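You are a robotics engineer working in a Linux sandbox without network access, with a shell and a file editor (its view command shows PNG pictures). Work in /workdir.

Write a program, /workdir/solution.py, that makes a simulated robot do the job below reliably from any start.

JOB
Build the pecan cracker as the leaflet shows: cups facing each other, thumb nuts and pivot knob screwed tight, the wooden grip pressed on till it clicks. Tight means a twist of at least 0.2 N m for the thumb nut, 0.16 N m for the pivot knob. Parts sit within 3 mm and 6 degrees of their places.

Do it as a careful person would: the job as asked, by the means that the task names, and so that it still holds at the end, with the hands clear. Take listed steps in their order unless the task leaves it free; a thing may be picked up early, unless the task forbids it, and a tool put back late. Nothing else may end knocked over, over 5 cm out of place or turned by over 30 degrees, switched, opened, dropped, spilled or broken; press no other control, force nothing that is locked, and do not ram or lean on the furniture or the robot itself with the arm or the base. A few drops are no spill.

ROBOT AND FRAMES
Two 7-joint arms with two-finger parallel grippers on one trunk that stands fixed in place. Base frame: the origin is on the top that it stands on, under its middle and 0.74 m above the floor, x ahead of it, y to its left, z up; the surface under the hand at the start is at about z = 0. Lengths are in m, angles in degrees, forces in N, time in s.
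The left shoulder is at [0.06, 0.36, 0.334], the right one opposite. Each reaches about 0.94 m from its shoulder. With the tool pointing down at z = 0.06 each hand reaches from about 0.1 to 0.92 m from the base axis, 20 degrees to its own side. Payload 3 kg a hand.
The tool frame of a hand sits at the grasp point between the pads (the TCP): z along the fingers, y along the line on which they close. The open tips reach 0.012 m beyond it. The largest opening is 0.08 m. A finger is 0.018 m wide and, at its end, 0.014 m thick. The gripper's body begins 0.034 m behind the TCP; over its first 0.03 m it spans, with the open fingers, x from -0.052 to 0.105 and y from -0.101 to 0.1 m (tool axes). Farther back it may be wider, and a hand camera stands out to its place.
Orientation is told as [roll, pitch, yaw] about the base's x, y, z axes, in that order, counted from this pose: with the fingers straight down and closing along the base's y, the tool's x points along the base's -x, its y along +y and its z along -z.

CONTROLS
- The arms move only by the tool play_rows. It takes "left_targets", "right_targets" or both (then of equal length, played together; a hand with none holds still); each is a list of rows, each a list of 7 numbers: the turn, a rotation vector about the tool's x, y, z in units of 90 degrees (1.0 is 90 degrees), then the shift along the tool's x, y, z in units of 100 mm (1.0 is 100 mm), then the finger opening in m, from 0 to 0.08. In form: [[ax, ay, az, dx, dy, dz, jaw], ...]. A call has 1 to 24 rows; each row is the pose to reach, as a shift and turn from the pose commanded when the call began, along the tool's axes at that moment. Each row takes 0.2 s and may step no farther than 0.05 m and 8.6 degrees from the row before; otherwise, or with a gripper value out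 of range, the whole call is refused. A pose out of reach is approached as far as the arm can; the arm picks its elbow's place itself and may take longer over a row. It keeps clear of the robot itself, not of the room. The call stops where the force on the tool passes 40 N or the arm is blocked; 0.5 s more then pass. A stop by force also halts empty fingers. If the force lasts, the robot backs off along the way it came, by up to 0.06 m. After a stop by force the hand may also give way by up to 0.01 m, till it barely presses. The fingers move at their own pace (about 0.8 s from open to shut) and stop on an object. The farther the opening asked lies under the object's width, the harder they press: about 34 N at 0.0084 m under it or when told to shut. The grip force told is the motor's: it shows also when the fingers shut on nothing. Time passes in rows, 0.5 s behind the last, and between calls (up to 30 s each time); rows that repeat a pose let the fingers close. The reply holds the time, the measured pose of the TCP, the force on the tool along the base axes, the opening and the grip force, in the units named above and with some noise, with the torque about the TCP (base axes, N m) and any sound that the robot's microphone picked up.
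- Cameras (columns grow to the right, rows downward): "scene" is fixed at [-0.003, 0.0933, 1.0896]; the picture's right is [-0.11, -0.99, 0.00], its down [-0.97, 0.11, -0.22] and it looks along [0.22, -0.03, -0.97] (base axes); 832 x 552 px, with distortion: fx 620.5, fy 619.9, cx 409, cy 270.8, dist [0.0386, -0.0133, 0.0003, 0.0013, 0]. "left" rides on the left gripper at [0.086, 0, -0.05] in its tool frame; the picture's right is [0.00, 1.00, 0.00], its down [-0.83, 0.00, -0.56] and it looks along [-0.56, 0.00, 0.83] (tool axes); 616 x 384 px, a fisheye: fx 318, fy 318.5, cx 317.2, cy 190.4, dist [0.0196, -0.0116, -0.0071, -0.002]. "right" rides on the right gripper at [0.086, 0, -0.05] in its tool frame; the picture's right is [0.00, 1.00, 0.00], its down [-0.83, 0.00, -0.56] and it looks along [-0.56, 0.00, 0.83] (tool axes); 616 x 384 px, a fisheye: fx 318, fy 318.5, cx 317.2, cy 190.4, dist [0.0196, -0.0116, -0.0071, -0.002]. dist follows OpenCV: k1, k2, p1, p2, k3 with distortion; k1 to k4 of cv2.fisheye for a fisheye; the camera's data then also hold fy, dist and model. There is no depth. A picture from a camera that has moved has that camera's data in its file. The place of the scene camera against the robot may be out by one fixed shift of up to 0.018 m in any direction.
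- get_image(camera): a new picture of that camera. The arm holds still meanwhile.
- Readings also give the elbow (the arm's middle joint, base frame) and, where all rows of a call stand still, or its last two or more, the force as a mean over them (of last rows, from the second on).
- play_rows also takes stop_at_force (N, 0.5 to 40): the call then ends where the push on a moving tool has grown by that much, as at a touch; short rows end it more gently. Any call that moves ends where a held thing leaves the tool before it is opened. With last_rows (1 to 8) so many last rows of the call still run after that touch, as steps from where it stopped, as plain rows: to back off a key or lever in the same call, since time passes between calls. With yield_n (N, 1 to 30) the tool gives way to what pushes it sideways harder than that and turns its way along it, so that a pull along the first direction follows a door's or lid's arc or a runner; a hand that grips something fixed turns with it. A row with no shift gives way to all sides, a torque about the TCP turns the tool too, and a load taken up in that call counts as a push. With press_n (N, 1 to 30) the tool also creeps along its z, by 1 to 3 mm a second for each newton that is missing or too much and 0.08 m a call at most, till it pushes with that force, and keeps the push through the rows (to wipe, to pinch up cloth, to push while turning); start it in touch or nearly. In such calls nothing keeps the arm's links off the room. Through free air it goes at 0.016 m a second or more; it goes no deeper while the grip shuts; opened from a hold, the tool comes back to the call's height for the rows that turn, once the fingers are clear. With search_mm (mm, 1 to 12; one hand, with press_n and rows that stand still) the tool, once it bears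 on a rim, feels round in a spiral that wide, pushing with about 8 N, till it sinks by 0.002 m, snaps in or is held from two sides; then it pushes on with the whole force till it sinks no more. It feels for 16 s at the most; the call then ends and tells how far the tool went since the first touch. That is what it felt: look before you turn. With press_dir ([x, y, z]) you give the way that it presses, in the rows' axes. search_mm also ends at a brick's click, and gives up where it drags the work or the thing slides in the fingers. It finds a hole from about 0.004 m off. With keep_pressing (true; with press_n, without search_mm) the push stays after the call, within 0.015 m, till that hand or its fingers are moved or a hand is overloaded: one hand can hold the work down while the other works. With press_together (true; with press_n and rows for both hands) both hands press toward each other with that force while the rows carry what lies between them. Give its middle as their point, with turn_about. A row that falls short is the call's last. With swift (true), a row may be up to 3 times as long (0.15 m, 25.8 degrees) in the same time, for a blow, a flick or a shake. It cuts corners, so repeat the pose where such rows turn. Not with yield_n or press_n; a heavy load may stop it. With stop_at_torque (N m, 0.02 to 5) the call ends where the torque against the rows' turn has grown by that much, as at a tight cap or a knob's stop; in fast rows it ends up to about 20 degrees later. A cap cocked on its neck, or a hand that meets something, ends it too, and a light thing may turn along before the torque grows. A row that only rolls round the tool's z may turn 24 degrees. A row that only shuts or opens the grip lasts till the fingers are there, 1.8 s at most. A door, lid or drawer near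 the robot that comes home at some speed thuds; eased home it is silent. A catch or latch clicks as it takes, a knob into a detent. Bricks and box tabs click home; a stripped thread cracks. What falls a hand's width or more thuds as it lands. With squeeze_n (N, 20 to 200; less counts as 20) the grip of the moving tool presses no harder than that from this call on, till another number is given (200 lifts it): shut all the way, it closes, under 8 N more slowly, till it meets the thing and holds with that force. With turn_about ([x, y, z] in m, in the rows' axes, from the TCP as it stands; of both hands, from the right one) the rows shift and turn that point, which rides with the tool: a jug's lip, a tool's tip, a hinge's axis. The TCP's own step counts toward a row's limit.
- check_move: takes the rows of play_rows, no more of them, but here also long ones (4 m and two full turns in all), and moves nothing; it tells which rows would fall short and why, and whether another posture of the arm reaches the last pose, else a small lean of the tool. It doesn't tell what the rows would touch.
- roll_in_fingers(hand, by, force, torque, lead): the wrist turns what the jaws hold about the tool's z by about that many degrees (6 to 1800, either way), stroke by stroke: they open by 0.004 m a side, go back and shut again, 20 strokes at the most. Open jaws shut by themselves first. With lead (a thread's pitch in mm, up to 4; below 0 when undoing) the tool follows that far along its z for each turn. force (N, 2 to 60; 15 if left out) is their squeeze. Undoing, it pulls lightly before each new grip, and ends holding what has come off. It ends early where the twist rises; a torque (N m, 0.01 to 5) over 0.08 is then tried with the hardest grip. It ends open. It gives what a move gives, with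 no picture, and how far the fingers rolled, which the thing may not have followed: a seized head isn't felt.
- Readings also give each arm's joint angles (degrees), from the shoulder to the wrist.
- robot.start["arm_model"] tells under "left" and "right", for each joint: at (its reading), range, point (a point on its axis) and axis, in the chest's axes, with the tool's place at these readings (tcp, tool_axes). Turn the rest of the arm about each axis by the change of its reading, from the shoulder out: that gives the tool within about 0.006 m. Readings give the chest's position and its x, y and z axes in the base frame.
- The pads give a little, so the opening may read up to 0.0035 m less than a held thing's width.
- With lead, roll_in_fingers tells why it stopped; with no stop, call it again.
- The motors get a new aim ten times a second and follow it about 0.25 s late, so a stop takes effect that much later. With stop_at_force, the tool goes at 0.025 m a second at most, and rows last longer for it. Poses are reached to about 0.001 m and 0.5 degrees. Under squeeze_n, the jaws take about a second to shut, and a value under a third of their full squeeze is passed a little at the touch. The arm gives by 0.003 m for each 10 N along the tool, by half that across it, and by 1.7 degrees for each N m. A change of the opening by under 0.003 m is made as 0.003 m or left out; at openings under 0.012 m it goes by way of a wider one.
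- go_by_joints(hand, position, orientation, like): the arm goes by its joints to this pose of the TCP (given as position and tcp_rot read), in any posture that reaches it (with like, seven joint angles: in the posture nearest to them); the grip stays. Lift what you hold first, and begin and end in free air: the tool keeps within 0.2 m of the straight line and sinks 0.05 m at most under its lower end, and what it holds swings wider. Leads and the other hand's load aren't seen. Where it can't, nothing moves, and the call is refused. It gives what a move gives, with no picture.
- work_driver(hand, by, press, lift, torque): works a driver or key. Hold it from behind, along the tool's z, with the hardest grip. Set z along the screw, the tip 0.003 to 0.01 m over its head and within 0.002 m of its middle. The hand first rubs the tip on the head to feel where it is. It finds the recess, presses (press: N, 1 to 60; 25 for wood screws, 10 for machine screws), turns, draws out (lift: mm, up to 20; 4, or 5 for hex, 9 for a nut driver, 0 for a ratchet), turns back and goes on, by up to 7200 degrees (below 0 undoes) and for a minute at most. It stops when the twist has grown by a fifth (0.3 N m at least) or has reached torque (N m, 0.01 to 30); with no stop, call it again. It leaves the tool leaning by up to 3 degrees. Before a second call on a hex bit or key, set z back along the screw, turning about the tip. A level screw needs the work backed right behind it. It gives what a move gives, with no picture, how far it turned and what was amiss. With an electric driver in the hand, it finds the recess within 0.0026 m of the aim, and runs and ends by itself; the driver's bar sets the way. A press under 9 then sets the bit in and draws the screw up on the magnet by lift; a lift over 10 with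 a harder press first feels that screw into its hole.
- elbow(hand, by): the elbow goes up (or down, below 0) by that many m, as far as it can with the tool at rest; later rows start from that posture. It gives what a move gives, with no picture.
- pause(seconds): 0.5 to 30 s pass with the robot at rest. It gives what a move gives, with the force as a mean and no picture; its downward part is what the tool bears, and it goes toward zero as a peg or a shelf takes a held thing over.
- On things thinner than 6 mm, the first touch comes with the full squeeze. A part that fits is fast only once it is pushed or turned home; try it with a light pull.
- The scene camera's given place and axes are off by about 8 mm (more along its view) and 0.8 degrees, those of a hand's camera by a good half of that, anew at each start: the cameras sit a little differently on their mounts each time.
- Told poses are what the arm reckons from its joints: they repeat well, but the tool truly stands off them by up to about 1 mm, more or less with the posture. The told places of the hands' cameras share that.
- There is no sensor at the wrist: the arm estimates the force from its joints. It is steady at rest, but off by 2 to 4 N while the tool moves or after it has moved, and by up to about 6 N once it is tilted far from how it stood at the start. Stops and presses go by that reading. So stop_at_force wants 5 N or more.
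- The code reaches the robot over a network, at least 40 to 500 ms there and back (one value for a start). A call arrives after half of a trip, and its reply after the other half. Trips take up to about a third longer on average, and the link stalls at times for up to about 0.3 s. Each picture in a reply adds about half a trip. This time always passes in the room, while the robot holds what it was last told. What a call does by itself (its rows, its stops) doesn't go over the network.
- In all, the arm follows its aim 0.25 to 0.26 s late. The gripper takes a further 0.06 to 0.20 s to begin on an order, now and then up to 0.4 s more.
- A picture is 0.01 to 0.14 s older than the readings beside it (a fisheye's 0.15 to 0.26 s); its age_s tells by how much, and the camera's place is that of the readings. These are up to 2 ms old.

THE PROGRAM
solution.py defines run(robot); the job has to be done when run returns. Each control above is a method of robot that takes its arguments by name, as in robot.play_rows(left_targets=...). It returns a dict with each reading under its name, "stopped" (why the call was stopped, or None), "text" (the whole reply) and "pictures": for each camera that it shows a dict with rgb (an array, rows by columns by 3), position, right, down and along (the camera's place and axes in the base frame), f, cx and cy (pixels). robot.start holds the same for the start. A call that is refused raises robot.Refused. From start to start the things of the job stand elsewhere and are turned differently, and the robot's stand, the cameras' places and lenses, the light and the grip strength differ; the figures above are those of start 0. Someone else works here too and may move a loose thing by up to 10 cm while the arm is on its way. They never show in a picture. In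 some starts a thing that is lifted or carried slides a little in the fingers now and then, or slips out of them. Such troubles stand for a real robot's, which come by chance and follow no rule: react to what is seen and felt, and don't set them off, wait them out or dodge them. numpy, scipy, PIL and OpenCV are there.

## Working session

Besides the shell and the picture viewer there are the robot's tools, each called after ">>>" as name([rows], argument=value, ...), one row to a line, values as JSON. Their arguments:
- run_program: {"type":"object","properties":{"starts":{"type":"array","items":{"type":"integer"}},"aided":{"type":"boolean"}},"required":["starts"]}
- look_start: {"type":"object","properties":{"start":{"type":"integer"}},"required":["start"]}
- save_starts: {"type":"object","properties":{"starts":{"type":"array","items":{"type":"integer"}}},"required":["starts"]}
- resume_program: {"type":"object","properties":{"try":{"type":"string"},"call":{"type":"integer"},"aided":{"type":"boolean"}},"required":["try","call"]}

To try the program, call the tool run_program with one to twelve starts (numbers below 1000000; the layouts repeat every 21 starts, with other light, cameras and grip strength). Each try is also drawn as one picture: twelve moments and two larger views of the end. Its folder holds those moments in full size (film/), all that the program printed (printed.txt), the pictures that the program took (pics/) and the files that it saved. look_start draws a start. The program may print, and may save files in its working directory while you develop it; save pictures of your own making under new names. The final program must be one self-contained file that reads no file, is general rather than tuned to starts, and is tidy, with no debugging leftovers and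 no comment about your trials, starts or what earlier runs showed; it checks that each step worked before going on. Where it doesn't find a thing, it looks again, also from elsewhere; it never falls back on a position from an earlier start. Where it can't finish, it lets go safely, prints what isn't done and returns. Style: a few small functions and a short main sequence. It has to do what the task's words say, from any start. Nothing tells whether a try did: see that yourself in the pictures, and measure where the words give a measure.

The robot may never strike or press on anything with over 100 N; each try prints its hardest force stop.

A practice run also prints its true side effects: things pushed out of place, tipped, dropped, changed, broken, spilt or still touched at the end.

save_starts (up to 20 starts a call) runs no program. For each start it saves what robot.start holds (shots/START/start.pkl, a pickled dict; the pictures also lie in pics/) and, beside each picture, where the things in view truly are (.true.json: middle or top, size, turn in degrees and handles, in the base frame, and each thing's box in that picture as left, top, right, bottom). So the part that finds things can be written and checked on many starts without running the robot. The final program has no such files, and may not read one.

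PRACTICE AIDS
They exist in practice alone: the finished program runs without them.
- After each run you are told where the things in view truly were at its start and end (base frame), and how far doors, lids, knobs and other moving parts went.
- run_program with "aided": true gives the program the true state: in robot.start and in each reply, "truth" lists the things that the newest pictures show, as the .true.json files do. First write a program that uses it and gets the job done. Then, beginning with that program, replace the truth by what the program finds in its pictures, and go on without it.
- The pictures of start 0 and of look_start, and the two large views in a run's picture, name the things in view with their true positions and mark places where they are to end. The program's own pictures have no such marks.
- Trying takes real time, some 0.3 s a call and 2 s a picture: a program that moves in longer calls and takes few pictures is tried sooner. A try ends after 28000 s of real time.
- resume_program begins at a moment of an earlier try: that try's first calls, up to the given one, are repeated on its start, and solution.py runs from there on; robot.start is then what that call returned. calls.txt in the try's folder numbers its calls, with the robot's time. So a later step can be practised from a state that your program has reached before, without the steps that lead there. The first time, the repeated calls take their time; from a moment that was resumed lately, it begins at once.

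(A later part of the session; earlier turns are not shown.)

```bash
cd /workdir; cat dev/spy.py dev/lg.sh dev/sum.sh dev/ed.py dev/off.py; ls runs | tail -30; wc tmp/k.txt
```

```text
import pickle,time,sys,traceback,os
np.set_printoptions(suppress=True,linewidth=200,precision=2)
LOG=open('log.txt','w',buffering=1)
def log(*a): print(*a,file=LOG)
NAMES={'cracker base':'base','shell pan':'shell pan','anvil block':'anvil','ram bar':'ram','keeper plate':'keeper plate','pivot spacer':'spacer','cracker lever':'lever','toggle link':'toggle link','shell guard':'shell guard','thumb nut':'thumb nut','pivot knob':'pivot knob','lever grip':'grip','leaflet':'leaflet'}
G=type('G',(),{})(); G.room=None; G.spy=None; G.pic=0; G.depth=0
def fmt(T): return '%s %s'%((T[:3,3]*1e3).round(1),Rotation.from_matrix(T[:3,:3]).as_euler('xyz',degrees=True).round(1))
class Spy:
    def __init__(s,r,start=None,n=0): s.r=r; s.start=start or r.start; s.Refused=r.Refused; s.last=r.start; s.n=n; s.side='left'; G.spy=s
    def __getattr__(s,n):
        def f(**k):
            s.n+=1
            try: r=getattr(s.r,n)(**k)
            except s.Refused as e: s.n-=1; log('  REFUSED',s.n,n,str(e)[:300]); raise
            s.last=r
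            if n not in('get_image','pause') or k.get('seconds',0)>.5:
                side=s.side=k.get('hand') or ('left' if 'left_targets' in k else 'right' if 'right_targets' in k else s.side)
                L=[l for l in r['text'].splitlines() if not l.startswith(('left_','right_','chest','left joints','right joints','time_s','truth','every row','stops so far'))]
                o={a:b for a,b in k.items() if a not in('left_targets','right_targets','hand','position','orientation','like')}
                rows=k.get(side+'_targets')
                log('    >',s.n,'%.0fs'%r['time_s'],side[0],n,('%dx%s'%(len(rows),(np.array(rows[-1][3:6])*100).round(1)) if rows else ''),o or '','@',(np.array(r[side+'_position'])*1e3).round(1),r[side+'_tcp_rot'],'w%.1f'%(r[side+'_width']*1e3),'F',r[side+'_contact_force'],'T',r[side+'_wrist_torque'][2],(np.array(r[side+'_joint angles']).round().astype(int).tolist() if L or n=='go_by_joints' else ''),' | '.join(L)[:600])
            return r
        return f
def pack(v,**k):
    L=dict(v.lens); L['png']=cv2.imencode('.jpg',L.pop('rgb'),[cv2.IMWRITE_JPEG_QUALITY,97,cv2.IMWRITE_JPEG_SAMPLING_FACTOR,cv2.IMWRITE_JPEG_SAMPLING_FACTOR_444])[1]
    return dict(lens=L,side=v.arm.side,tool=v.tool,q=v.arm.q,width=v.arm.width,**k)
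def things(room): return [room.base,room.leaflet,*room.parts]
def state(room):
    return dict(n=G.spy.n,things=[{k:v for k,v in vars(t).items() if k in('pose','fitted','lying')} for t in things(room)],
        arms=[{**{k:getattr(a,k) for k in('mount','opening','held','tool','q','width')},'load':room.parts.index(a.load) if a.load else None} for a in room.arms])
def restore(room,st):
    for t,d in zip(things(room),st['things']): vars(t).update(d)
    for a,d in zip(room.arms,st['arms']): vars(a).update(d); a.load=None if d['load'] is None else room.parts[d['load']]
os.makedirs('v',exist_ok=True)
_look=Arm.look
def look(self):
    v=_look(self); G.truth=G.spy.last.get('truth') or []; v.n=G.spy.n; log('    look',v.n,self.side)
    pickle.dump(pack(v,state=state(G.room),truth=G.spy.last.get('truth')),open('v/%d.pkl'%v.n,'wb')); return v
Arm.look=look
_init=Room.__init__
def init(self,robot): _init(self,robot); G.room=self
Room.__init__=init
_fit=fit
def fit(thing,T,views,mm,degrees,others=(),frame=None):
    R,s=_fit(thing,T,views,mm,degrees,others,frame)
    if not G.depth:
        F=pose(apply(T,thing.model.middle)) if frame is None else frame
        log('   fit',thing.name,[v.n for v in views],mm,'-> %.2f'%s,'moved',fmt(inv(F)@R@inv(T)@F))
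    return R,s
_merit=merit_of
def merit_of(thing,T,views,others=()):
    m=_merit(thing,T,views,others)
    if not G.depth: log('   merit',thing.name,'%.2f'%m)
    return m
def trace(name,quiet=False,snap=False):
    if name not in globals(): return
    f=globals()[name]
    def g(*a,**k):
        t=time.process_time(); label=name+' '+' '.join(x.name if isinstance(x,Thing) else x.side if isinstance(x,Arm) else '' for x in a).strip()
        if snap: pickle.dump(dict(state(G.room),start={k:v for k,v in G.spy.start.items() if k not in('pictures','truth')}),open('v/state%d.pkl'%G.spy.n,'wb'))
        if not G.depth and not quiet: log('#',G.spy.n,label)
        G.depth+=quiet
        try: r=f(*a,**k)
        except Trouble as e: log('!! TROUBLE in',label,':',e); raise
        finally: G.depth-=quiet
        if quiet and not G.depth:
            if name=='best_sighting': log('  ',label,[v.n for v in a[2]],'%.2f'%r[0],r[1] is not None and ((apply(r[1],a[1].model.middle)*1e3).round().tolist(),'lean %.0f'%between(r[1][2,:3],UP),r[1][2,:3].round(2)),'| TRUE',[(t['centre'],t['yaw'],t['tilt']) for t in G.truth if NAMES[t['name']]==a[1].name],'%.1fs'%(time.process_time()-t))
            elif name=='spot': log('  ',label,a[1].pose is not None and (a[1].middle()*1e3).round())
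            elif name=='blocker': log('  ',label,r and r.name)
            else: log('  ',label,len(r),[(w.arm.side[0],round(float(w.cost),1),round(w.opening)) for w in r[:3]],'%.1fs'%(time.process_time()-t))
        if name=='measure':
            part=a[1]; est=apply(part.pose,part.model.middle); ts=[t for t in G.truth if NAMES[t['name']]==part.name]
            log('   MEASURED',part.name,'%.1f mm %.1f deg'%part.error(part.pose,a[0].seat(part)),fmt(inv(a[0].seat(part))@part.pose),'|',truth_rel(part))
        if name=='calibrate': log('   support %.2f'%r,'mount',fmt(a[1].mount),'base',fmt(a[0].base.pose))
        return r
    globals()[name]=g
for n in 'best_sighting spot direct_ways rough_ways drag_ways spare_ways blocker'.split(): trace(n,quiet=True)
for n in 'install true_up'.split(): trace(n,snap=True)
for n in 'survey find_base calibrate seek pick set_aside aim insert let_go recover check_hold press_on screw measure centre leave drag spot_all inspect'.split(): trace(n)
def truth_rel(part):
    est=part.middle(); ts=[t for t in G.truth if NAMES[t['name']]==part.name]; b=[t for t in G.truth if t['name']=='cracker base']
    if not ts or not b: return ''
    t=min(ts,key=lambda t:norm(t['centre']-est)); B=pose((*b[0]['centre'][:2],0))@turn('z',b[0]['yaw'])
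    return 'TRUE %s yaw %.0f tilt %s'%(((apply(inv(B),t['centre'])-apply(part.seat,part.model.middle))*1e3).round(1),(t['yaw']-b[0]['yaw']+180)%360-180,t['tilt'])
G.truth=[]
_run=run
RESUME=None; MAIN=None
def run(robot):
    t=time.time()
    try:
        if RESUME:
            st=pickle.loads(RESUME); room=Room(Spy(robot,st['start'],st['n'])); restore(room,st); MAIN(room)
        elif MAIN: MAIN(Room(Spy(robot)))
        else: _run(Spy(robot))
    except Exception as e:
        log(traceback.format_exc()); print('EXC',repr(e))
    log('real %.0f s cpu %.0f s'%(time.time()-t,time.process_time()))
    if G.room and G.room.base.pose is not None:
        log('base',fmt(G.room.base.pose))
        for p in G.room.parts:
            if p.fitted: log(p.name,fmt(inv(G.room.seat(p))@p.pose))
#!/bin/bash
# lg.sh run [pattern to start from]
f=$(ls -d /workdir/runs/$1* | head -1)/log.txt
sed -n "/${2:-.}/,\$p" $f | grep -v "^    look\|go_by_joints   @" | sed -e 's/stopped in row \([0-9]*\) ([a-z]* hand): the force on the tool changed by as much as was asked; the commanded pose now lies on the row.s line, as far along as the tool got/TOUCH/' -e "s/{'stop_at_force': 8}/sf/" -e 's/play_rows //' -e 's/  */ /g' | sed -e "s/stops so far: [0-9]*, the hardest at [0-9]* N//" | grep -v '^ File\|^ [~^]*$' | cut -c1-${W:-420} | head -${N:-150}
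#!/bin/bash
# sum.sh run : troubles and oddities
for d in /workdir/runs/$1*; do echo "== $(basename $d) $(grep -h '^real' $d/log.txt)"; grep -h "^# .* install\|^# .* true_up\|MEASURED\|!!\|heard\|limit at\|REFUSED\|left the tool\|Error\|search_mm\|blocked" $d/log.txt | python3 -c "
import sys,re
last=None;n=''
out=[]
for l in sys.stdin:
    if 'REFUSED' in l: continue
    l=l.strip()
    if l.startswith('#'): n=l.split()[1]; continue
    if l.startswith('MEASURED'):
        m=re.search(r'([\d.]+) mm ([\d.]+) deg',l); t=re.search(r'TRUE \[(.*)\] yaw (\S+) tilt (\S+)',l)
        big=float(m[1])>1.4 or float(m[2])>1.5 or (t and (max(abs(float(x)) for x in t[1].split())>1.6 or float(t[3])>1))
        if not big: continue
    if l.startswith('!!'):
        k=l.split(' : ')[-1]
        if k==last: continue
        last=k
    else: last=None
    if l.startswith('>'): l=re.sub(r'@.*?T -?[\d.]+','',l); l=re.sub(r'\{.*\}','{}',l)
    out.append(n+' '+l[:150])
print(*out[:14],sep=chr(10))
"; done
def sub(p,*pairs):
    p='/workdir/'+p; s=open(p).read()
    for a,b in zip(pairs[::2],pairs[1::2]):
        assert a in s,(p,a); s=s.replace(a,b)
    open(p,'w').write(s)
def cut(p,a,b,new):
    p='/workdir/'+p; s=open(p).read(); i=s.index(a); j=s.index(b,i+1) if b else len(s)
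    open(p,'w').write(s[:i]+new+s[j:])
import sys,pickle,json,glob,time,os
sys.path.insert(0,'/workdir/dev')
from core import *
import core
np.set_printoptions(suppress=True,linewidth=200,precision=2)
class FakeRobot:
    def __init__(s,start): s.start=pickle.load(open(f'/workdir/shots/{start%21}/start.pkl','rb'))
def unpack(d,room):
    a=room.arms[d['side']=='right']; a.tool,a.q,a.width=d['tool'],d['q'],d['width']
    L=dict(d['lens']); L['rgb']=cv2.imdecode(L.pop('png'),1); v=View(L,a); v.name=d.get('name'); return v
def tile(ims,n):
    ims=list(ims); h=max(i.shape[0] for i in ims); w=max(i.shape[1] for i in ims)
    ims=[np.pad(i,((0,h-i.shape[0]),(0,w-i.shape[1]),(0,0))) for i in ims]
    while len(ims)%n: ims.append(ims[0]*0)
    return np.vstack([np.hstack(ims[i:i+n]) for i in range(0,len(ims),n)])
def save(im,name='a'): cv2.imwrite(f'/workdir/tmp/{name}.jpg',im,[cv2.IMWRITE_JPEG_QUALITY,92])
NAMES={'cracker base':'base','shell pan':'shell pan','anvil block':'anvil','ram bar':'ram','keeper plate':'keeper plate','pivot spacer':'spacer','cracker lever':'lever','toggle link':'toggle link','shell guard':'shell guard','thumb nut':'thumb nut','pivot knob':'pivot knob','lever grip':'grip','leaflet':'leaflet'}
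OFFS={'anvil':shift(-5),'ram':shift(5),'lever':shift(0,72),'grip':turn('z',180)}
def true_things(start):
    T={}
    for f in glob.glob(f'/workdir/shots/{start%21}/pics/*.true.json'):
        for t in json.load(open(f))['things']: T[t['name'],tuple(t['centre'])]=t
    return [(NAMES[t['name']],pose((*t['centre'][:2],0))@turn('z',t['yaw'])@OFFS.get(NAMES[t['name']],np.eye(4))) for t in T.values()]
def set_truth(room,start):
    for th in (room.base,room.leaflet,*room.parts): th.pose=None; th.fitted=False
    for n,T in true_things(start):
        th=[t for t in (room.base,room.leaflet,*room.parts) if t.name==n and t.pose is None][0]; th.pose=T@th.lying
def overlay(view,items,s=2,crop=None,others=()):
    im=cv2.resize(view.lens['rgb'][:,:,::-1],None,fx=s,fy=s,interpolation=cv2.INTER_CUBIC); uv=None
    for k,(th,T) in enumerate(items):
        o=Outline(view,th,lambda x:inv(view.camera)@T,np.zeros(1),others)
        if uv is None: uv=view.pixels(apply(T,th.model.middle))
        for u in (o.at+.5)*s-.5: cv2.circle(im,(int(u[0]*16),int(u[1]*16)),12,[(255,0,255),(0,255,255),(255,255,0)][k%3],-1,cv2.LINE_AA,4)
    if crop: im=cv2.getRectSubPix(im,crop,tuple(float(c) for c in np.clip(uv,0,(615,383))*s))
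    return im[::-1,::-1]
SURV={int(f.split('start')[1].split('/')[0]):f for f in sorted(glob.glob('/workdir/runs/01[01]_*/views.pkl'))}
def load(start):
    room=Room(FakeRobot(start)); V=[unpack(d,room) for d in pickle.load(open(SURV[start],'rb'))]
    return room,V
def why(tool,boxes,balls,ref=np.eye(4)):
    local=apply(inv(tool),balls[:,:3]); d=norm(np.maximum(abs(local[:,None]-boxes[0])-boxes[1],0),axis=2)-balls[:,3:]
    i,j=np.unravel_index(d.argmin(),d.shape); return 'gap %.1f box %d at %s'%(d[i,j]*1e3,j,apply(inv(ref),balls[i,:3])*1e3)
def things(room): return [room.base,room.leaflet,*room.parts]
def restore(room,st):
    for t,d in zip(things(room),st['things']): vars(t).update(d)
    for a,d in zip(room.arms,st['arms']): vars(a).update(d); a.load=None if d['load'] is None else room.parts[d['load']]
def rundir(run): return sorted(glob.glob('/workdir/runs/%s*'%run))[0]
def at(run,n,room=None):
    d=rundir(run); room=room or Room(FakeRobot(int(d.split('start')[1])))
    p=pickle.load(open(f'{d}/v/{n}.pkl','rb')); restore(room,p['state']); v=unpack(p,room); v.n=n; v.truth=p.get('truth'); return room,v
def fmt(T): return '%s %s'%((T[:3,3]*1e3).round(1),Rotation.from_matrix(T[:3,:3]).as_euler('xyz',degrees=True).round(1))
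def state_at(run,n):
    d=rundir(run); st=pickle.load(open(f'{d}/v/state{n}.pkl','rb'))
    r=FakeRobot(0); r.start=st['start']; room=Room(r); restore(room,st); return room
def which(room,arm,q):
    ob=room.obstacles(arm,parked=True); b=arm.balls(q[None])[0]; j=arm.shape[:,0]; tall=ob[ob[:,2]>.04]
    d=cdist(b[j>2,:3],tall[:,:3])-tall[:,3]-b[j>2,3:]; i,k=np.unravel_index(d.argmin(),d.shape)
    hb=hand_boxes(40); hg=gap_to_boxes(arm.tools(q[None]),hb,ob[ob[:,3]>.03])
    return 'link gap %.0f joint %d at %s vs %s hand gap %.0f'%(d[i,k]*1e3,j[j>2][i],(b[j>2][i]*1e3).round(),(tall[k]*1e3).round(),hg[0]*1e3)
030_start52
030_start59
030_start60
031_start105
031_start106
031_start107
031_start108
031_start109
031_start110
031_start111
031_start112
031_start113
031_start114
031_start115
032_start112
033_start112
034_start112
035_start0
036_start116
036_start117
036_start118
036_start119
036_start120
036_start121
036_start122
036_start123
036_start124
036_start125
036_start132
036_start133
  823 15468 82627 tmp/k.txt
```

```bash
cd /workdir; grep -n "install pivot knob" runs/036_start116/log.txt | head; awk '/screw right|screw left/{c++} c>=4' runs/036_start116/log.txt | grep -v "^    look" | sed -e 's/play_rows //' -e 's/  */ /g' | sed -e "s/stops so far: [0-9]*, the hardest at [0-9]* N//" | cut -c1-170 | head -150
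```

```text
968:# 714 install pivot knob
1150:!! TROUBLE in install pivot knob : it is not on its thread
1172:# 898 install pivot knob
1194:!! TROUBLE in install pivot knob : it slipped out of the fingers
1211:# 931 install pivot knob
1231:!! TROUBLE in install pivot knob : it slipped out of the fingers
1289:# 1011 install pivot knob
1309:!! TROUBLE in install pivot knob : it slipped out of the fingers
1354:# 1072 install pivot knob
1365:!! TROUBLE in install pivot knob : the hand met something
# 746 screw right
 > 747 1261s r 6x[0 0 0] {'press_n': 4} @ [ 407.6 -127.1 80.3] [-0.1, 0.0, -66.9] w32.5 F [-0.4, -10.7, 5.2] T -0.13 
 > 748 1263s r 1x[ 0. -0. 0.] @ [ 407.6 -127.1 80.3] [-0.2, 0.0, -66.9] w40.3 F [2.2, -0.4, -0.7] T -0.13 
 > 749 1265s r 6x[0 0 0] @ [ 407.5 -123.5 79. ] [0.2, 0.0, 48.5] w40.3 F [2.6, -0.8, -0.5] T -0.25 
 > 750 1266s r 1x[ 0.9 -0.6 8.3] {'stop_at_force': 15} @ [ 407.8 -125.5 71.1] [0.2, -0.1, 48.2] w40.3 F [1.6, -0.1, 0.3] T -0.04 
 > 751 1267s r 1x[0. 0. 0.] @ [ 407.7 -124.6 71.1] [0.2, -0.1, 48.3] w33.5 F [0.5, 2.2, 0.6] T -0.09 
 > 752 1269s r 6x[0 0 0] @ [ 407.4 -126.6 70.9] [0.0, -0.2, -67.3] w33.5 F [-2.0, -6.7, 3.0] T -0.07 
 > 753 1270s r 1x[ 0. -0. -0.] @ [ 407.4 -126.6 70.9] [0.1, -0.2, -67.4] w39.5 F [2.1, -0.6, 0.7] T -0.15 
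 > 754 1272s r 6x[0 0 0] @ [ 408.2 -124.8 70.9] [0.0, -0.1, 48.6] w39.5 F [1.9, -0.5, -0.9] T -0.17 
 > 755 1273s r 1x[0.4 0.8 0.2] {'stop_at_force': 15} @ [ 407.3 -124.2 70.9] [0.0, -0.2, 48.2] w39.5 F [2.5, -0.4, -0.8] T -0.16 
 > 756 1274s r 1x[0. 0. 0.] @ [ 406.8 -125. 70.9] [0.0, -0.1, 48.2] w33.8 F [2.7, -1.1, 0.0] T -0.21 
 > 757 1275s r 5x[0 0 0] @ [ 407. -125.8 70.6] [-0.1, -0.3, -62.0] w33.8 F [-0.5, -2.8, 1.2] T -0.14 
 > 758 1277s r 1x[-0. 0. 0.] @ [ 406.7 -124.4 70.9] [-0.1, -0.3, -61.6] w39.8 F [2.5, -0.1, -0.1] T -0.16 
 > 759 1279s r 5x[0 0 0] @ [ 407.4 -124.4 70.6] [-0.2, 0.2, 48.6] w39.8 F [1.8, -1.3, -0.1] T -0.26 
 > 760 1279s r 1x[ 0.2 -0. -0.1] {'stop_at_force': 15} @ [ 406.8 -125.3 70.6] [0.5, -0.2, 48.2] w39.8 F [1.8, -0.2, 0.6] T -0.11 
 > 761 1280s r 1x[0. 0. 0.] @ [ 406.8 -125.1 70.7] [0.4, -0.2, 48.2] w33.8 F [1.4, 0.5, 0.5] T -0.11 
 > 762 1282s r 5x[0 0 0] @ [ 406.9 -125.6 70.3] [0.2, 0.1, -62.0] w33.8 F [2.4, -3.6, -0.1] T 0.04 
 > 763 1284s r 1x[0. 0. 0.] @ [ 407.5 -124.7 71.3] [0.2, 0.1, -61.5] w39.8 F [3.5, -1.6, -1.0] T -0.13 
 > 764 1285s r 5x[0 0 0] @ [ 407.1 -124.3 71.1] [0.1, 0.1, 48.5] w39.8 F [1.1, -1.7, -2.2] T -0.29 
 > 765 1286s r 1x[ 0. -0.3 0.4] {'stop_at_force': 15} @ [ 407.2 -124.2 71. ] [0.1, 0.1, 48.4] w39.8 F [0.8, -1.4, -2.0] T -0.28 
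 > 766 1287s r 1x[0. 0. 0.] @ [ 406.1 -125.7 70.9] [0.2, -0.3, 48.3] w33.0 F [-0.1, -2.9, -1.3] T -0.34 
 > 767 1289s r 5x[0 0 0] @ [ 406.4 -124.8 70.4] [0.2, -0.2, -61.8] w33.0 F [-0.7, 2.3, -0.8] T -0.24 
 > 768 1290s r 1x[-0. 0. 0.] @ [ 406.8 -124.8 70.4] [-0.1, 0.3, -61.8] w39.8 F [2.4, 0.1, -0.5] T -0.25 
 > 769 1292s r 5x[0 0 0] @ [ 407.3 -125.3 70.3] [0.1, -0.1, 48.5] w39.8 F [1.8, -3.0, -0.6] T -0.33 
 > 770 1293s r 1x[-0.6 0.5 -0.4] {'stop_at_force': 15} @ [ 407.4 -124.2 71.1] [0.1, -0.1, 48.2] w39.8 F [1.7, -3.1, -0.9] T -0.21 
 > 771 1294s r 1x[ 0. 0. -0.] @ [ 407.6 -124.4 71.1] [0.1, -0.1, 48.2] w33.8 F [2.9, -3.6, -0.6] T -0.2 
 > 772 1295s r 5x[0 0 0] @ [ 407.5 -126.8 70.9] [0.1, -0.2, -62.1] w33.8 F [5.9, -10.7, 1.0] T -0.19 
 > 773 1297s r 1x[ 0. -0. 0.] @ [ 407.5 -126.8 70.9] [0.0, -0.2, -62.1] w39.8 F [1.7, -2.1, -0.4] T -0.15 
 > 774 1299s r 5x[0 0 0] @ [ 407. -123.7 71. ] [-0.1, -0.1, 48.9] w39.8 F [1.2, -0.9, 1.1] T -0.34 
 > 775 1299s r 1x[ 0.4 -0.8 0.3] {'stop_at_force': 15} @ [ 407.5 -125.2 70.8] [-0.1, -0.1, 48.3] w39.8 F [0.6, 0.5, 0.9] T -0.3 
 > 776 1301s r 1x[-0. 0. 0.] @ [ 407.2 -124.8 71. ] [0.0, -0.1, 48.4] w33.8 F [-0.9, 2.1, 1.8] T -0.33 
 > 777 1302s r 5x[0 0 0] @ [ 407.2 -126. 70.5] [-0.1, -0.2, -62.0] w33.8 F [-2.4, -4.7, 1.9] T -0.14 
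 > 778 1304s r 1x[ 0. -0. 0.] @ [ 407.3 -125.2 70.4] [-0.1, -0.1, -62.0] w39.8 F [-0.1, -2.4, -0.2] T -0.26 
 > 779 1305s r 5x[0 0 0] @ [ 407.1 -124.6 71.2] [0.0, 0.2, 48.6] w39.8 F [2.7, -2.8, 1.2] T -0.26 
 > 780 1306s r 1x[-0.2 -0.1 0.5] {'stop_at_force': 15} @ [ 407.3 -124.8 69.9] [0.2, -0.3, 48.3] w39.8 F [2.4, -2.2, 0.7] T -0.24 
 > 781 1307s r 1x[-0. 0. -0.] @ [ 407.3 -124.6 70. ] [0.2, -0.3, 48.2] w33.0 F [1.9, -1.9, 1.0] T -0.2 
 > 782 1309s r 5x[0 0 0] @ [ 407.1 -126.1 69.6] [0.0, -0.2, -62.0] w33.0 F [1.3, -3.1, 0.5] T -0.25 
 > 783 1310s r 1x[ 0. 0. -0.] @ [ 407.6 -125.1 70.8] [0.4, 0.1, -61.6] w39.8 F [2.4, -1.2, -0.6] T -0.12 
 > 784 1312s r 5x[0 0 0] @ [ 407.7 -125. 70.6] [0.2, -0.2, 48.6] w39.8 F [0.4, -1.6, 0.3] T -0.31 
 > 785 1312s r 1x[-0.1 0.6 -0.1] {'stop_at_force': 15} @ [ 407.5 -125.1 70.5] [0.2, -0.2, 48.1] w39.8 F [0.5, -1.0, -0.1] T -0.25 
 > 786 1314s r 1x[-0. 0. 0.] @ [ 407.9 -124.1 70.6] [0.1, 0.2, 48.1] w33.8 F [1.6, 0.5, -0.2] T -0.26 
 > 787 1315s r 5x[0 0 0] @ [ 407.6 -127. 70.2] [0.0, 0.0, -61.9] w33.8 F [4.0, -9.7, -0.5] T -0.41 
 > 788 1317s r 1x[0. 0. 0.] @ [ 407.6 -127. 70.2] [0.0, 0.0, -61.9] w39.8 F [2.1, -1.0, -2.1] T -0.39 
 > 789 1318s r 5x[0 0 0] @ [ 407.2 -124. 70.2] [-0.1, 0.1, 48.7] w39.8 F [1.3, -2.0, -1.8] T -0.11 
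 > 790 1319s r 1x[ 0.3 -0.5 -0.5] {'stop_at_force': 15} @ [ 407.5 -125.6 71. ] [-0.1, 0.1, 48.2] w39.8 F [0.3, -0.6, -2.5] T -0.15 
 > 791 1320s r 1x[-0. 0. 0.] @ [ 407. -125. 71.1] [-0.1, 0.1, 48.3] w33.0 F [-0.8, 0.2, -2.1] T -0.26 
 > 792 1322s r 5x[0 0 0] @ [ 406.9 -126. 70.9] [-0.1, -0.2, -62.1] w33.0 F [-1.6, -3.5, 0.5] T -0.43 
 > 793 1323s r 1x[0. 0. 0.] @ [ 407.3 -125.2 70.5] [0.3, 0.0, -61.6] w40.0 F [0.8, -1.3, -0.1] T -0.26 
 > 794 1324s r 5x[0 0 0] @ [ 407.1 -124.8 71. ] [0.0, -0.3, 48.8] w40.0 F [0.1, -1.2, 1.2] T -0.23 
 > 795 1325s r 1x[-0.3 -0. 0.3] {'stop_at_force': 15} @ [ 407.4 -125.2 70.7] [-0.1, 0.2, 48.4] w40.0 F [-0.5, -1.7, 1.6] T -0.22 
 > 796 1326s r 1x[ 0. -0. 0.] @ [ 407. -124.9 70.7] [-0.1, 0.2, 48.4] w32.2 F [-2.3, 0.0, 2.0] T -0.23 
 > 797 1328s r 5x[0 0 0] @ [ 407.1 -126. 70.4] [-0.1, 0.1, -62.1] w32.2 F [0.3, -5.6, -1.1] T -0.28 
 > 798 1329s r 1x[0. 0. 0.] @ [ 407.6 -124.9 70.8] [-0.1, 0.1, -61.6] w40.3 F [1.7, -3.0, -1.4] T -0.04 
 > 799 1331s r 5x[0 0 0] @ [ 407.4 -124.4 70.8] [-0.2, 0.1, 48.5] w40.3 F [1.7, -1.0, -1.1] T -0.19 
 > 800 1332s r 1x[ 0.2 -0. 0.1] {'stop_at_force': 15} @ [ 407.4 -124.5 70.7] [0.4, 0.3, 48.1] w40.3 F [0.6, -1.6, -1.2] T -0.08 
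 > 801 1333s r 1x[0. 0. 0.] @ [ 407.3 -124.4 70.7] [0.3, 0.3, 48.1] w33.0 F [0.1, -0.9, -1.1] T -0.08 
 > 802 1334s r 5x[0 0 0] @ [ 407.5 -126.4 70.2] [0.2, 0.0, -62.2] w33.0 F [1.5, -2.9, -0.7] T -0.28 
 > 803 1336s r 1x[ 0. -0. 0.] @ [ 407.5 -126.4 70.2] [0.3, 0.0, -62.3] w40.0 F [0.8, 2.1, -1.6] T -0.28 
 > 804 1337s r 5x[0 0 0] @ [ 407.5 -124.4 70. ] [0.0, 0.2, 48.5] w40.0 F [0.8, -1.2, 1.0] T -0.35 
 > 805 1338s r 1x[ 0.2 0. -0.7] {'stop_at_force': 15} @ [ 406.9 -125.5 70.9] [0.2, -0.3, 48.3] w40.0 F [1.1, -0.4, 1.0] T -0.12 
 > 806 1339s r 1x[0. 0. 0.] @ [ 406.8 -125.2 70.9] [0.2, -0.3, 48.3] w33.3 F [0.4, 0.8, 1.2] T -0.3 
 > 807 1341s r 5x[0 0 0] @ [ 406.9 -125.5 70.5] [0.0, 0.2, -62.0] w33.3 F [-0.7, -3.0, 1.2] T -0.24 
 > 808 1342s r 1x[0. 0. 0.] @ [ 407.4 -125.5 70.7] [0.1, 0.1, -61.7] w40.3 F [1.5, -1.0, 1.1] T -0.13 
 > 809 1343s r 5x[0 0 0] @ [ 407.8 -125.1 71.3] [0.2, -0.1, 48.7] w40.3 F [1.8, -2.4, -1.8] T -0.13 
 > 810 1344s r 1x[-0.1 0.7 0.6] {'stop_at_force': 15} @ [ 406.8 -124.6 70.5] [0.3, -0.1, 48.2] w40.3 F [2.2, -1.7, -1.5] T -0.14 
 > 811 1345s r 1x[0. 0. 0.] @ [ 407.3 -124.6 70.9] [0.2, -0.1, 48.2] w32.5 F [2.4, -2.5, -1.5] T -0.16 
 > 812 1347s r 5x[0 0 0] @ [ 407.1 -126. 70.2] [0.2, 0.0, -62.3] w32.5 F [2.3, -4.2, 0.7] T -0.19 
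 > 813 1348s r 1x[0. 0. 0.] @ [ 407. -126. 70.1] [0.1, 0.0, -62.5] w40.6 F [0.9, 0.5, 0.4] T -0.22 
 > 814 1350s r 6x[0 0 0] @ [ 407.1 -124.1 70.5] [0.0, 0.0, 53.6] w40.6 F [2.2, -2.1, 0.4] T -0.24 
 > 815 1351s r 1x[ 0.2 -0.4 -0.2] {'stop_at_force': 15} @ [ 407.1 -124.2 70.4] [0.1, 0.0, 53.1] w40.6 F [1.9, -1.8, 0.1] T -0.18 
 > 816 1352s r 1x[0. 0. 0.] @ [ 406.9 -125.4 70.5] [0.1, 0.0, 53.1] w32.5 F [2.7, -1.9, 0.4] T -0.21 
 > 817 1354s r 5x[0 0 0] @ [ 407. -125.5 70.1] [0.1, -0.2, -56.9] w32.5 F [0.4, -4.9, 0.6] T -0.23 
 > 818 1355s r 1x[0. 0. 0.] @ [ 407.4 -124.7 70.7] [0.2, -0.2, -56.9] w39.5 F [2.1, -2.1, 0.5] T 0.0 
 > 819 1356s r 5x[0 0 0] @ [ 407.5 -124.7 70.5] [0.0, -0.2, 48.6] w39.5 F [2.7, 0.1, -2.7] T -0.2 
 > 820 1357s r 1x[ 0. 0.2 -0.2] {'stop_at_force': 15} @ [ 407.3 -124.5 71.1] [-0.1, 0.3, 48.3] w39.5 F [2.9, -0.9, -2.6] T -0.14 
 > 821 1358s r 1x[-0. -0. 0.] @ [ 407.2 -124.6 70.8] [-0.1, 0.3, 48.3] w33.3 F [2.8, -1.2, -2.6] T -0.18 
 > 822 1360s r 5x[0 0 0] @ [ 407.1 -126. 70.2] [-0.3, -0.3, -57.2] w33.3 F [3.9, -3.8, -0.3] T -0.29 
 > 823 1361s r 1x[-0. -0. -0.] @ [ 407.1 -126. 70.2] [-0.3, -0.2, -57.3] w40.3 F [2.0, -0.4, -0.4] T -0.24 
 > 824 1363s r 5x[0 0 0] @ [ 407.2 -124.8 70.8] [0.1, 0.4, 48.7] w40.3 F [1.7, -0.6, 0.5] T -0.25 
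 > 825 1364s r 1x[-0.3 0.1 0.1] {'stop_at_force': 15} @ [ 407. -124.9 70.7] [-0.2, -0.2, 48.3] w40.3 F [1.8, 0.2, 0.6] T -0.24 
 > 826 1365s r 1x[0. 0. 0.] @ [ 407.1 -124.8 70.7] [-0.2, -0.2, 48.3] w32.5 F [1.7, 0.6, 1.0] T -0.23 
 > 827 1367s r 5x[0 0 0] @ [ 406.9 -125.7 70.4] [0.0, -0.1, -57.0] w32.5 F [2.0, -2.6, 0.4] T -0.1 
 > 828 1368s r 1x[0. 0. 0.] @ [ 407.4 -125. 71.4] [0.1, 0.0, -56.5] w40.6 F [1.9, -1.3, -0.7] T -0.03 
 > 829 1370s r 5x[0 0 0] @ [ 407.1 -124.6 71.3] [-0.2, -0.2, 48.5] w40.6 F [1.5, 0.8, -0.3] T -0.04 
 > 830 1371s r 1x[-0.2 -0.1 0.6] {'stop_at_force': 15} @ [ 406.8 -124.5 69.8] [0.3, -0.1, 48.4] w40.6 F [1.6, 0.7, 0.1] T -0.03 
 > 831 1372s r 1x[-0. -0. 0.] @ [ 407.1 -124.8 69.9] [0.2, -0.1, 48.4] w33.3 F [2.5, -0.3, 0.4] T -0.07 
 > 832 1373s r 5x[0 0 0] @ [ 407.1 -126.1 69.6] [0.1, 0.1, -62.0] w33.3 F [2.7, -4.4, -1.0] T -0.13 
 > 833 1375s r 1x[0. 0. 0.] @ [ 407. -126.1 69.5] [0.1, 0.1, -62.2] w40.3 F [0.3, -0.6, -0.8] T -0.17 
 > 834 1376s r 5x[0 0 0] @ [ 407.8 -124. 70.6] [0.1, 0.1, 48.7] w40.3 F [2.0, -2.1, -0.4] T -0.21 
 > 835 1377s r 1x[ 0.7 -0. -0.1] {'stop_at_force': 15} @ [ 407.1 -125.1 70.3] [0.1, 0.1, 48.1] w40.3 F [2.9, -1.4, -0.2] T -0.13 
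 > 836 1378s r 1x[0. 0. 0.] @ [ 406.9 -124.9 70.3] [0.1, 0.1, 48.1] w32.8 F [2.1, -1.0, 0.0] T -0.13 
 > 837 1380s r 5x[0 0 0] @ [ 407. -125.9 70.1] [0.3, -0.1, -57.2] w32.8 F [0.4, -4.0, 0.7] T -0.28 
 > 838 1381s r 1x[0. 0. 0.] @ [ 406.4 -124.7 70.3] [0.3, -0.1, -56.7] w39.8 F [2.6, -1.8, -0.3] T -0.15 
 > 839 1383s r 5x[0 0 0] @ [ 407.2 -124.5 70.3] [-0.1, -0.2, 48.7] w39.8 F [0.0, -0.6, 0.3] T -0.06 
 > 840 1384s r 1x[-0. -0.1 -0.4] {'stop_at_force': 15} @ [ 407.2 -124.5 70.4] [-0.1, -0.2, 48.2] w39.8 F [0.3, -0.8, 0.3] T -0.13 
 > 841 1385s r 1x[0. 0. 0.] @ [ 407. -124.9 71.4] [0.2, 0.1, 48.2] w33.3 F [1.1, 1.3, 0.1] T -0.34 
 > 842 1386s r 5x[0 0 0] @ [ 406.6 -125.7 71. ] [-0.1, 0.0, -57.0] w33.3 F [0.9, -2.4, -1.4] T -0.06 
 > 843 1388s r 1x[-0. -0. 0.] @ [ 407.3 -125. 71.2] [0.0, 0.0, -56.6] w40.0 F [1.9, -1.0, -1.4] T -0.4 
 > 844 1390s r 5x[0 0 0] @ [ 406.8 -125.3 71.1] [-0.1, 0.1, 48.7] w40.0 F [0.5, -2.4, -0.3] T -0.36 
 > 845 1390s r 1x[-0.9 0.1 0.4] {'stop_at_force': 15} @ [ 407.4 -124.3 70. ] [-0.1, 0.0, 48.2] w40.0 F [-0.3, -2.3, -0.6] T -0.21 
 > 846 1392s r 1x[0. 0. 0.] @ [ 407.4 -124.2 70.1] [0.4, 0.1, 48.2] w32.8 F [-1.2, -1.8, -0.3] T -0.15 
 > 847 1393s r 5x[0 0 0] @ [ 406.3 -125.7 70. ] [-0.3, 0.2, -56.8] w33.3 F [-4.5, -7.4, 1.3] T -0.03 
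 > 848 1394s r 1x[0. 0. 0.] @ [ 406.3 -125.7 70. ] [-0.2, 0.2, -56.8] w40.3 F [0.8, -1.8, -1.5] T -0.25 
 > 849 1396s r 5x[0 0 0] @ [ 407.7 -124. 70.3] [0.2, 0.2, 48.5] w40.3 F [2.6, -1.1, -1.1] T -0.33 
 > 850 1397s r 1x[ 0.7 -0.1 -0.4] {'stop_at_force': 15} @ [ 407.7 -124.6 71.5] [-0.1, -0.3, 48.1] w40.3 F [3.1, -0.2, -1.6] T -0.25 
 > 851 1398s r 1x[0. 0. 0.] @ [ 406.6 -124.5 70.8] [0.0, -0.2, 48.3] w32.8 F [1.2, 0.8, -0.9] T 0.0 
 > 852 1400s r 5x[0 0 0] @ [ 405.6 -126.5 70.4] [0.0, 0.0, -56.7] w33.3 F [-0.1, -5.5, -2.4] T 0.0 
 > 853 1401s r 1x[-0. 0. 0.] @ [ 405.7 -126.5 70.4] [0.0, 0.0, -56.7] w40.3 F [2.6, -1.6, -2.4] T -0.24 
 > 854 1403s r 5x[0 0 0] @ [ 407.2 -125.1 70.5] [0.1, -0.3, 48.3] w40.3 F [3.0, -0.8, 0.2] T -0.05 
 > 855 1404s r 1x[-0.5 0.3 -0.2] {'stop_at_force': 15} @ [ 406.8 -124.6 70.6] [-0.1, 0.3, 48.2] w40.3 F [3.6, -0.6, -0.6] T -0.22 
 > 856 1405s r 1x[ 0. -0. 0.] @ [ 406.4 -123.8 70.8] [0.0, 0.3, 48.3] w32.8 F [1.4, 0.8, -0.4] T -0.06 
 > 857 1406s r 5x[0 0 0] @ [ 405.3 -127.1 70.3] [-0.2, -0.2, -56.9] w33.3 F [-0.6, -9.0, -0.7] T -0.17 
 > 858 1408s r 1x[ 0. -0. 0.] @ [ 405.4 -127.1 70.2] [-0.1, -0.1, -56.9] w40.3 F [2.9, -1.8, -0.9] T -0.38 
 > 859 1409s r 5x[0 0 0] @ [ 407.3 -124.2 71. ] [-0.1, -0.1, 48.8] w40.3 F [1.7, -0.9, -0.2] T -0.14 
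 > 860 1410s r 1x[ 0.3 -0.2 0.3] {'stop_at_force': 15} @ [ 407. -125.2 70.9] [-0.1, -0.1, 48.3] w40.3 F [1.9, -0.5, -0.1] T -0.18 
 > 861 1411s r 1x[-0. -0. -0.] @ [ 405.5 -123.9 70.9] [0.0, -0.1, 48.6] w32.8 F [-2.5, 0.6, 1.2] T -0.03 
 > 862 1413s r 5x[0 0 0] @ [ 405. -127.4 69.9] [-0.4, 0.2, -56.4] w33.3 F [-4.9, -7.5, -0.3] T -0.11 
 > 863 1414s r 1x[0. 0. 0.] @ [ 404.9 -127.4 69.9] [-0.2, 0.2, -56.5] w40.3 F [0.8, -0.5, -0.2] T -0.36 
 > 864 1416s r 5x[0 0 0] @ [ 407.4 -125. 70.4] [-0.3, 0.3, 48.6] w40.3 F [1.6, -2.5, 0.1] T -0.27 
 > 865 1417s r 1x[-0.3 0.4 -0.3] {'stop_at_force': 15} @ [ 406.3 -124.6 70.5] [0.3, -0.1, 48.2] w40.3 F [2.3, -3.1, 0.4] T -0.16 
 > 866 1418s r 1x[ 0. -0. 0.] @ [ 406.1 -122.7 70.6] [0.4, -0.1, 48.4] w32.8 F [0.6, 0.2, 0.4] T -0.33 
 > 867 1420s r 5x[0 0 0] @ [ 404.7 -127.8 70. ] [-0.3, 0.3, -56.7] w33.3 F [-4.1, -9.8, 1.4] T 0.07 
 > 868 1422s r 1x[0. 0. 0.] @ [ 404.6 -127.8 69.9] [-0.3, 0.3, -56.7] w40.3 F [2.3, -0.1, 0.3] T -0.19 
 > 869 1423s r 5x[0 0 0] @ [ 406.4 -124.5 71.2] [0.2, -0.2, 48.8] w40.3 F [1.8, -1.3, 0.4] T -0.28 
 > 870 1424s r 1x[-0.6 -0.7 0.5] {'stop_at_force': 15} @ [ 408.2 -124.1 70.3] [0.2, -0.2, 48.3] w40.3 F [1.3, -1.1, 0.0] T -0.18 
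 > 871 1425s r 1x[0. 0. 0.] @ [ 406.3 -122.3 70.5] [0.2, 0.2, 48.6] w32.5 F [-2.4, 4.7, 0.6] T -0.22 
 > 872 1427s r 5x[0 0 0] @ [ 408.2 -130.7 70.1] [-0.5, 0.2, -57.4] w27.0 F [3.1, -19.6, 2.1] T -0.31 
 > 873 1428s r 1x[0. 0. 0.] @ [ 408.1 -130.8 70.1] [-0.4, 0.0, -57.3] w40.0 F [3.3, -2.9, -0.7] T -0.32 
 > 874 1430s r 5x[0 0 0] @ [ 410.5 -118. 72.8] [-0.1, -0.7, 48.3] w41.1 F [9.8, 15.2, -1.8] T -0.57 
 > 875 1431s r 1x[ 7. -2. 2.] {'stop_at_force': 15} @ [ 408. -123.7 72.6] [0.1, 0.0, 48.2] w41.1 F [9.9, 19.0, 2.2] T -0.66 
 > 876 1432s r 1x[ 1.1 -0.1 1.9] {'stop_at_force': 15} @ [ 408.2 -123.9 72.4] [0.3, 0.0, 48.2] w41.3 F [9.6, 20.0, 7.5] T -0.69 
 > 877 1433s r 1x[1.1 0.2 1.7] {'stop_at_force': 15} @ [ 408.3 -124.1 72.3] [0.3, -0.1, 48.1] w41.6 F [9.4, 22.0, 10.3] T -0.82 
 > 878 1434s r 1x[1. 0.4 1.6] {'stop_at_force': 15} @ [ 408.2 -123.9 72.4] [0.0, -0.3, 48.3] w41.1 F [12.3, 21.6, 14.8] T -0.89 
 > 879 1435s r 1x[-0. 0. 0.] @ [ 404. -125.6 67.8] [-0.5, 0.2, 48.9] w0.0 F [3.6, 20.1, 5.5] T -0.39 
!! TROUBLE in screw right : it is not on its thread
!! TROUBLE in install pivot knob : it is not on its thread
# 879 recover pivot knob
# 879 let_go right
 > 880 1436s r 1x[ 0. -0. -1.] @ [ 404.1 -125.6 67.7] [-0.5, 0.3, 48.9] w0.0 F [2.2, 19.4, 4.6] T -0.4 
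 > 881 1438s r 1x[0. 0. 0.] @ [ 404.6 -125.2 67.7] [-0.5, 0.3, 48.9] w7.8 F [2.8, 0.0, -1.2] T -0.27 
 > 882 1438s r 1x[-0. -0. 0.] @ [ 404.6 -125.1 67.6] [-0.5, 0.3, 48.9] w7.8 F [2.7, 0.1, -0.9] T -0.27 
 > 883 1440s r 11x[ 0.2 -0.4 -42.4] {'stop_at_force': 12} @ [ 404.5 -125.7 67.7] [-0.6, 0.3, 48.9] w8.1 F [1.7, 0.2, -1.9] T -0.15 [20, 13, 12, 152, -13, 16, -5] stopped 
# 883 seek pivot knob
# 883 inspect pivot knob
 > 884 1442s r go_by_joints @ [ 404.1 -126.7 107.8] [-0.6, 0.3, 48.9] w8.1 F [2.3, -1.9, -2.2] T -0.31 [17, 5, 16, 153, -6, 22, -10] 
 > 885 1443s r go_by_joints @ [ 404. -126.3 148. ] [-0.6, 0.2, 49.0] w8.1 F [3.4, 0.6, -3.4] T -0.14 [17, -2, 17, 153, 0, 29, -14] 
 > 886 1444s r go_by_joints @ [ 426.7 -108.8 175.1] [-0.1, -0.1, 39.9] w8.1 F [0.7, -1.6, 0.4] T -0.31 [17, -2, 18, 148, 1, 34, -6] 
 > 887 1446s r go_by_joints @ [ 426.5 -108.1 134.7] [0.0, 0.1, 39.8] w8.1 F [-0.7, -2.5, 0.9] T -0.19 [32, 4, 2, 148, 0, 28, -5] 
 > 890 1451s r go_by_joints @ [ 426.6 -141.1 135.1] [0.1, -0.2, -40.0] w8.1 F [0.9, 2.2, -0.8] T -0.26 [32, 2, -2, 152, 0, 27, 71] 
 best_sighting pivot knob [889, 892] 0.65 ([375.0, -134.0, 65.0], 'lean 0', array([-0., 0., 1.])) | TRUE [] 2.9s
```

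```bash
cd /workdir; grep -h "roll_in_fingers" runs/036_*/log.txt | sed -e 's/  */ /g' | cut -c1-520 | head -12; echo; grep -h "roll_in_fingers" runs/0*/log.txt | sed -e "s/.*{'by': \([0-9.-]*\).*\] \([a-zA-Z].*\)/\1 \2/" | sed -e 's/[0-9.]\+ N m/X Nm/g' -e 's/stops so far.*//' | cut -c1-260 | sort | uniq -c | sort -rn | head -50
```

```text
 > 423 705s r roll_in_fingers {'by': 45, 'force': 60, 'torque': 0.25, 'lead': 1} @ [408.6 92.9 73.7] [-0.1, 0.0, -140.2] w39.5 F [-0.2, -1.4, -1.1] T -0.18 [42, 29, 10, 122, -10, 30, -161] fingers rolled: 10.0 | strokes: 2 | stopped: the twist at the wrist rose to the torque asked for
 > 515 876s r roll_in_fingers {'by': 45, 'force': 60, 'torque': 0.25, 'lead': 1} @ [413.3 -27.3 81.2] [0.0, 0.1, -143.1] w38.5 F [0.3, 0.5, -0.6] T -0.22 [30, 18, 12, 140, -9, 23, -167] fingers rolled: 1.0 | strokes: 2 | stopped: the twist at the wrist rose to the torque asked for
 > 630 1090s r roll_in_fingers {'by': 45, 'force': 60, 'torque': 0.25, 'lead': 1} @ [358.2 -16.6 80.1] [0.0, -0.1, -134.5] w38.5 F [2.3, -0.1, -0.8] T -0.12 [32, 15, 16, 146, -11, 20, -168] fingers rolled: 2.0 | strokes: 2 | stopped: the twist at the wrist rose to the torque asked for
 > 379 625s l roll_in_fingers {'by': 45, 'force': 60, 'torque': 0.25, 'lead': 1} @ [353.9 153.3 73.6] [-0.1, 0.2, 50.5] w38.4 F [-1.6, 0.9, -0.4] T -0.03 [39, 6, -4, 163, 3, 12, 83] fingers rolled: 0.0 | strokes: 2 | stopped: the twist at the wrist rose to the torque asked for
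 > 476 805s r roll_in_fingers {'by': 45, 'force': 60, 'torque': 0.25, 'lead': 1} @ [382.2 37.4 80.6] [0.0, 0.0, -137.5] w38.4 F [1.8, 0.5, 0.5] T 0.05 [38, 21, 12, 135, -10, 25, -165] fingers rolled: 2.0 | strokes: 2 | stopped: the twist at the wrist rose to the torque asked for
 > 558 959s r roll_in_fingers {'by': 45, 'force': 60, 'torque': 0.25, 'lead': 1} @ [326.3 36.8 80.6] [-0.1, 0.1, -124.5] w38.4 F [1.2, -0.3, -0.1] T -0.01 [37, 18, 17, 141, -13, 22, -170] fingers rolled: 0.0 | strokes: 2 | stopped: the twist at the wrist rose to the torque asked for
 > 818 1378s r roll_in_fingers {'by': 45, 'force': 60, 'torque': 0.25, 'lead': 1.25} @ [396.5 -59.4 72.6] [-0.1, 0.3, 49.8] w50.3 F [0.5, -0.2, 0.3] T 0.18 [37, 15, 4, 146, -4, 19, -5] fingers rolled: 0.0 | strokes: 2 | stopped: the twist at the wrist rose to the torque asked for
 > 405 721s r roll_in_fingers {'by': 45, 'force': 60, 'torque': 0.25, 'lead': 1} @ [302. 49. 74.5] [0.0, 0.0, -136.4] w39.7 F [-0.4, 2.4, -1.4] T -0.05 [45, 18, 13, 142, -11, 21, -157] fingers rolled: 1.0 | strokes: 2 | stopped: the twist at the wrist rose to the torque asked for
 > 512 938s r roll_in_fingers {'by': 45, 'force': 60, 'torque': 0.25, 'lead': 1} @ [361.4 -55.7 80.7] [-0.1, -0.2, -151.1] w39.7 F [-2.0, 1.1, -1.4] T 0.01 [30, 12, 13, 150, -8, 18, -158] fingers rolled: 1.0 | strokes: 2 | stopped: the twist at the wrist rose to the torque asked for
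 > 602 1116s l roll_in_fingers {'by': 45, 'force': 60, 'torque': 0.25, 'lead': 1} @ [308.8 -70.9 81.4] [-0.1, -0.1, 0.0] w38.9 F [0.7, 0.6, -0.6] T -0.19 [51, 19, 8, 138, -6, 24, 65] fingers rolled: 45.0 | strokes: 2
 > 616 1150s l roll_in_fingers {'by': 45, 'force': 60, 'torque': 0.25, 'lead': 1} @ [308.4 -70.7 81.1] [0.0, 0.0, -12.6] w38.6 F [0.3, -1.1, -0.6] T -0.13 [47, 19, 11, 138, -9, 24, 54] fingers rolled: 20.0 | strokes: 2 | stopped: the twist at the wrist rose to the torque asked for
 > 822 1484s r roll_in_fingers {'by': 45, 'force': 60, 'torque': 0.25, 'lead': 1.25} @ [ 402.4 -144.4 72.3] [0.1, -0.1, 61.8] w50.5 F [0.4, 2.0, -2.1] T -0.18 [24, 11, 7, 155, -5, 15, -26] fingers rolled: 1.0 | strokes: 2 | stopped: the twist at the wrist rose to the torque asked for

     84 45 fingers rolled: 1.0 | strokes: 2 | stopped: the twist at the wrist rose to the torque asked for
     31 45 fingers rolled: 0.0 | strokes: 2 | stopped: the twist at the wrist rose to the torque asked for
     28 45 fingers rolled: 45.0 | strokes: 1
     15 45 fingers rolled: 2.0 | strokes: 2 | stopped: the twist at the wrist rose to the torque asked for
     11 45 fingers rolled: 20.0 | strokes: 2 | stopped: the twist at the wrist rose to the torque asked for
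     10 45 fingers rolled: 19.0 | strokes: 2 | stopped: the twist at the wrist rose to the torque asked for
      8 45 fingers rolled: 10.0 | strokes: 2 | stopped: the twist at the wrist rose to the torque asked for
      7 45 fingers rolled: 45.0 | strokes: 2
      6 45 fingers rolled: 15.0 | strokes: 2 | stopped: the twist at the wrist rose to the torque asked for
      5 1800 fingers rolled: 0.0 | strokes: 0 | stopped: the jaws are shut, and hold nothing
      2 45 head pan, tilt: [6.6, 66.7] | fingers rolled: 19.0 | strokes: 2 | stopped: the twist at the wrist rose to the torque asked for
      2 45 hardest press of base, trunk or arm so far: 46 N | fingers rolled: 2.0 | strokes: 2 | stopped: the twist at the wrist rose to the torque asked for
      2 45 fingers rolled: 26.0 | strokes: 2 | stopped: the twist at the wrist rose to the torque asked for
      2 45 fingers rolled: 16.0 | strokes: 2 | stopped: the twist at the wrist rose to the torque asked for
      2 45 fingers rolled: 11.0 | strokes: 2 | stopped: the twist at the wrist rose to the torque asked for
      2 45 T 0.01 
      2 45 T -0.03 
      2 1800 fingers rolled: 990.0 | strokes: 7
      2 1800 fingers rolled: 900.0 | strokes: 6
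      1 45 head pan, tilt: [6.6, 66.7] | fingers rolled: 2.0 | strokes: 2 | stopped: the twist at the wrist rose to the torque asked for
      1 45 head pan, tilt: [6.6, 66.7] | fingers rolled: 0.0 | strokes: 2 | stopped: the twist at the wrist rose to the torque asked for
      1 45 head pan, tilt: [5.3, 64.6] | fingers rolled: 20.0 | strokes: 2 | stopped: the twist at the wrist rose to the torque asked for
      1 45 head pan, tilt: [5.3, 64.6] | fingers rolled: 16.0 | strokes: 2 | stopped: the twist at the wrist rose to the torque asked for
      1 45 head pan, tilt: [5.3, 64.6] | fingers rolled: 15.0 | strokes: 2 | stopped: the twist at the wrist rose to the torque asked for
      1 45 head pan, tilt: [5.3, 64.6] | fingers rolled: 0.0 | strokes: 2 | stopped: the twist at the wrist rose to the torque asked for
      1 45 hardest press of base, trunk or arm so far: 46 N | fingers rolled: 45.0 | strokes: 1
      1 45 hardest press of base, trunk or arm so far: 46 N | fingers rolled: 20.0 | strokes: 2 | stopped: the twist at the wrist rose to the torque asked for
      1 45 hardest press of base, trunk or arm so far: 46 N | fingers rolled: 0.0 | strokes: 2 | stopped: the twist at the wrist rose to the torque asked for
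      1 45 fingers rolled: 9.0 | strokes: 2 | stopped: the twist at the wrist rose to the torque asked for
      1 45 fingers rolled: 7.0 | strokes: 2 | stopped: the twist at the wrist rose to the torque asked for
      1 45 fingers rolled: 34.0 | strokes: 2 | stopped: the twist at the wrist rose to the torque asked for
      1 45 fingers rolled: 28.0 | strokes: 2 | stopped: the twist at the wrist rose to the torque asked for
      1 45 fingers rolled: 27.0 | strokes: 2 | stopped: the twist at the wrist rose to the torque asked for
      1 45 fingers rolled: 21.0 | strokes: 2 | stopped: the twist at the wrist rose to the torque asked for
      1 45 fingers rolled: 13.0 | strokes: 2 | stopped: the twist at the wrist rose to the torque asked for
      1 45 T 0.21 fingers rolled: 14.0 | strokes: 2 | stopped: the twist at the wrist rose to the torque asked for
      1 45 T 0.19 fingers rolled: 45.0 | strokes: 1
      1 45 T 0.19 fingers rolled: 1.0 | strokes: 2 | stopped: the twist at the wrist rose to the torque asked for
      1 45 T 0.17 fingers rolled: 45.0 | strokes: 1
      1 45 T 0.17 fingers rolled: 2.0 | strokes: 2 | stopped: the twist at the wrist rose to the torque asked for
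      1 45 T 0.13 fingers rolled: 45.0 | strokes: 1
      1 45 T 0.09 fingers rolled: 1.0 | strokes: 2 | stopped: the twist at the wrist rose to the torque asked for
      1 45 T 0.05 
      1 45 T 0.0 fingers rolled: 26.0 | strokes: 2 | stopped: the twist at the wrist rose to the torque asked for
      1 45 T -0.19 fingers rolled: 1.0 | strokes: 2 | stopped: the twist at the wrist rose to the torque asked for
      1 45 T -0.09 
      1 45 T -0.06 
      1 45 T -0.02 fingers rolled: 45.0 | strokes: 1
      1 1800 fingers rolled: 980.0 | strokes: 6
      1 1800 fingers rolled: 890.0 | strokes: 6
```

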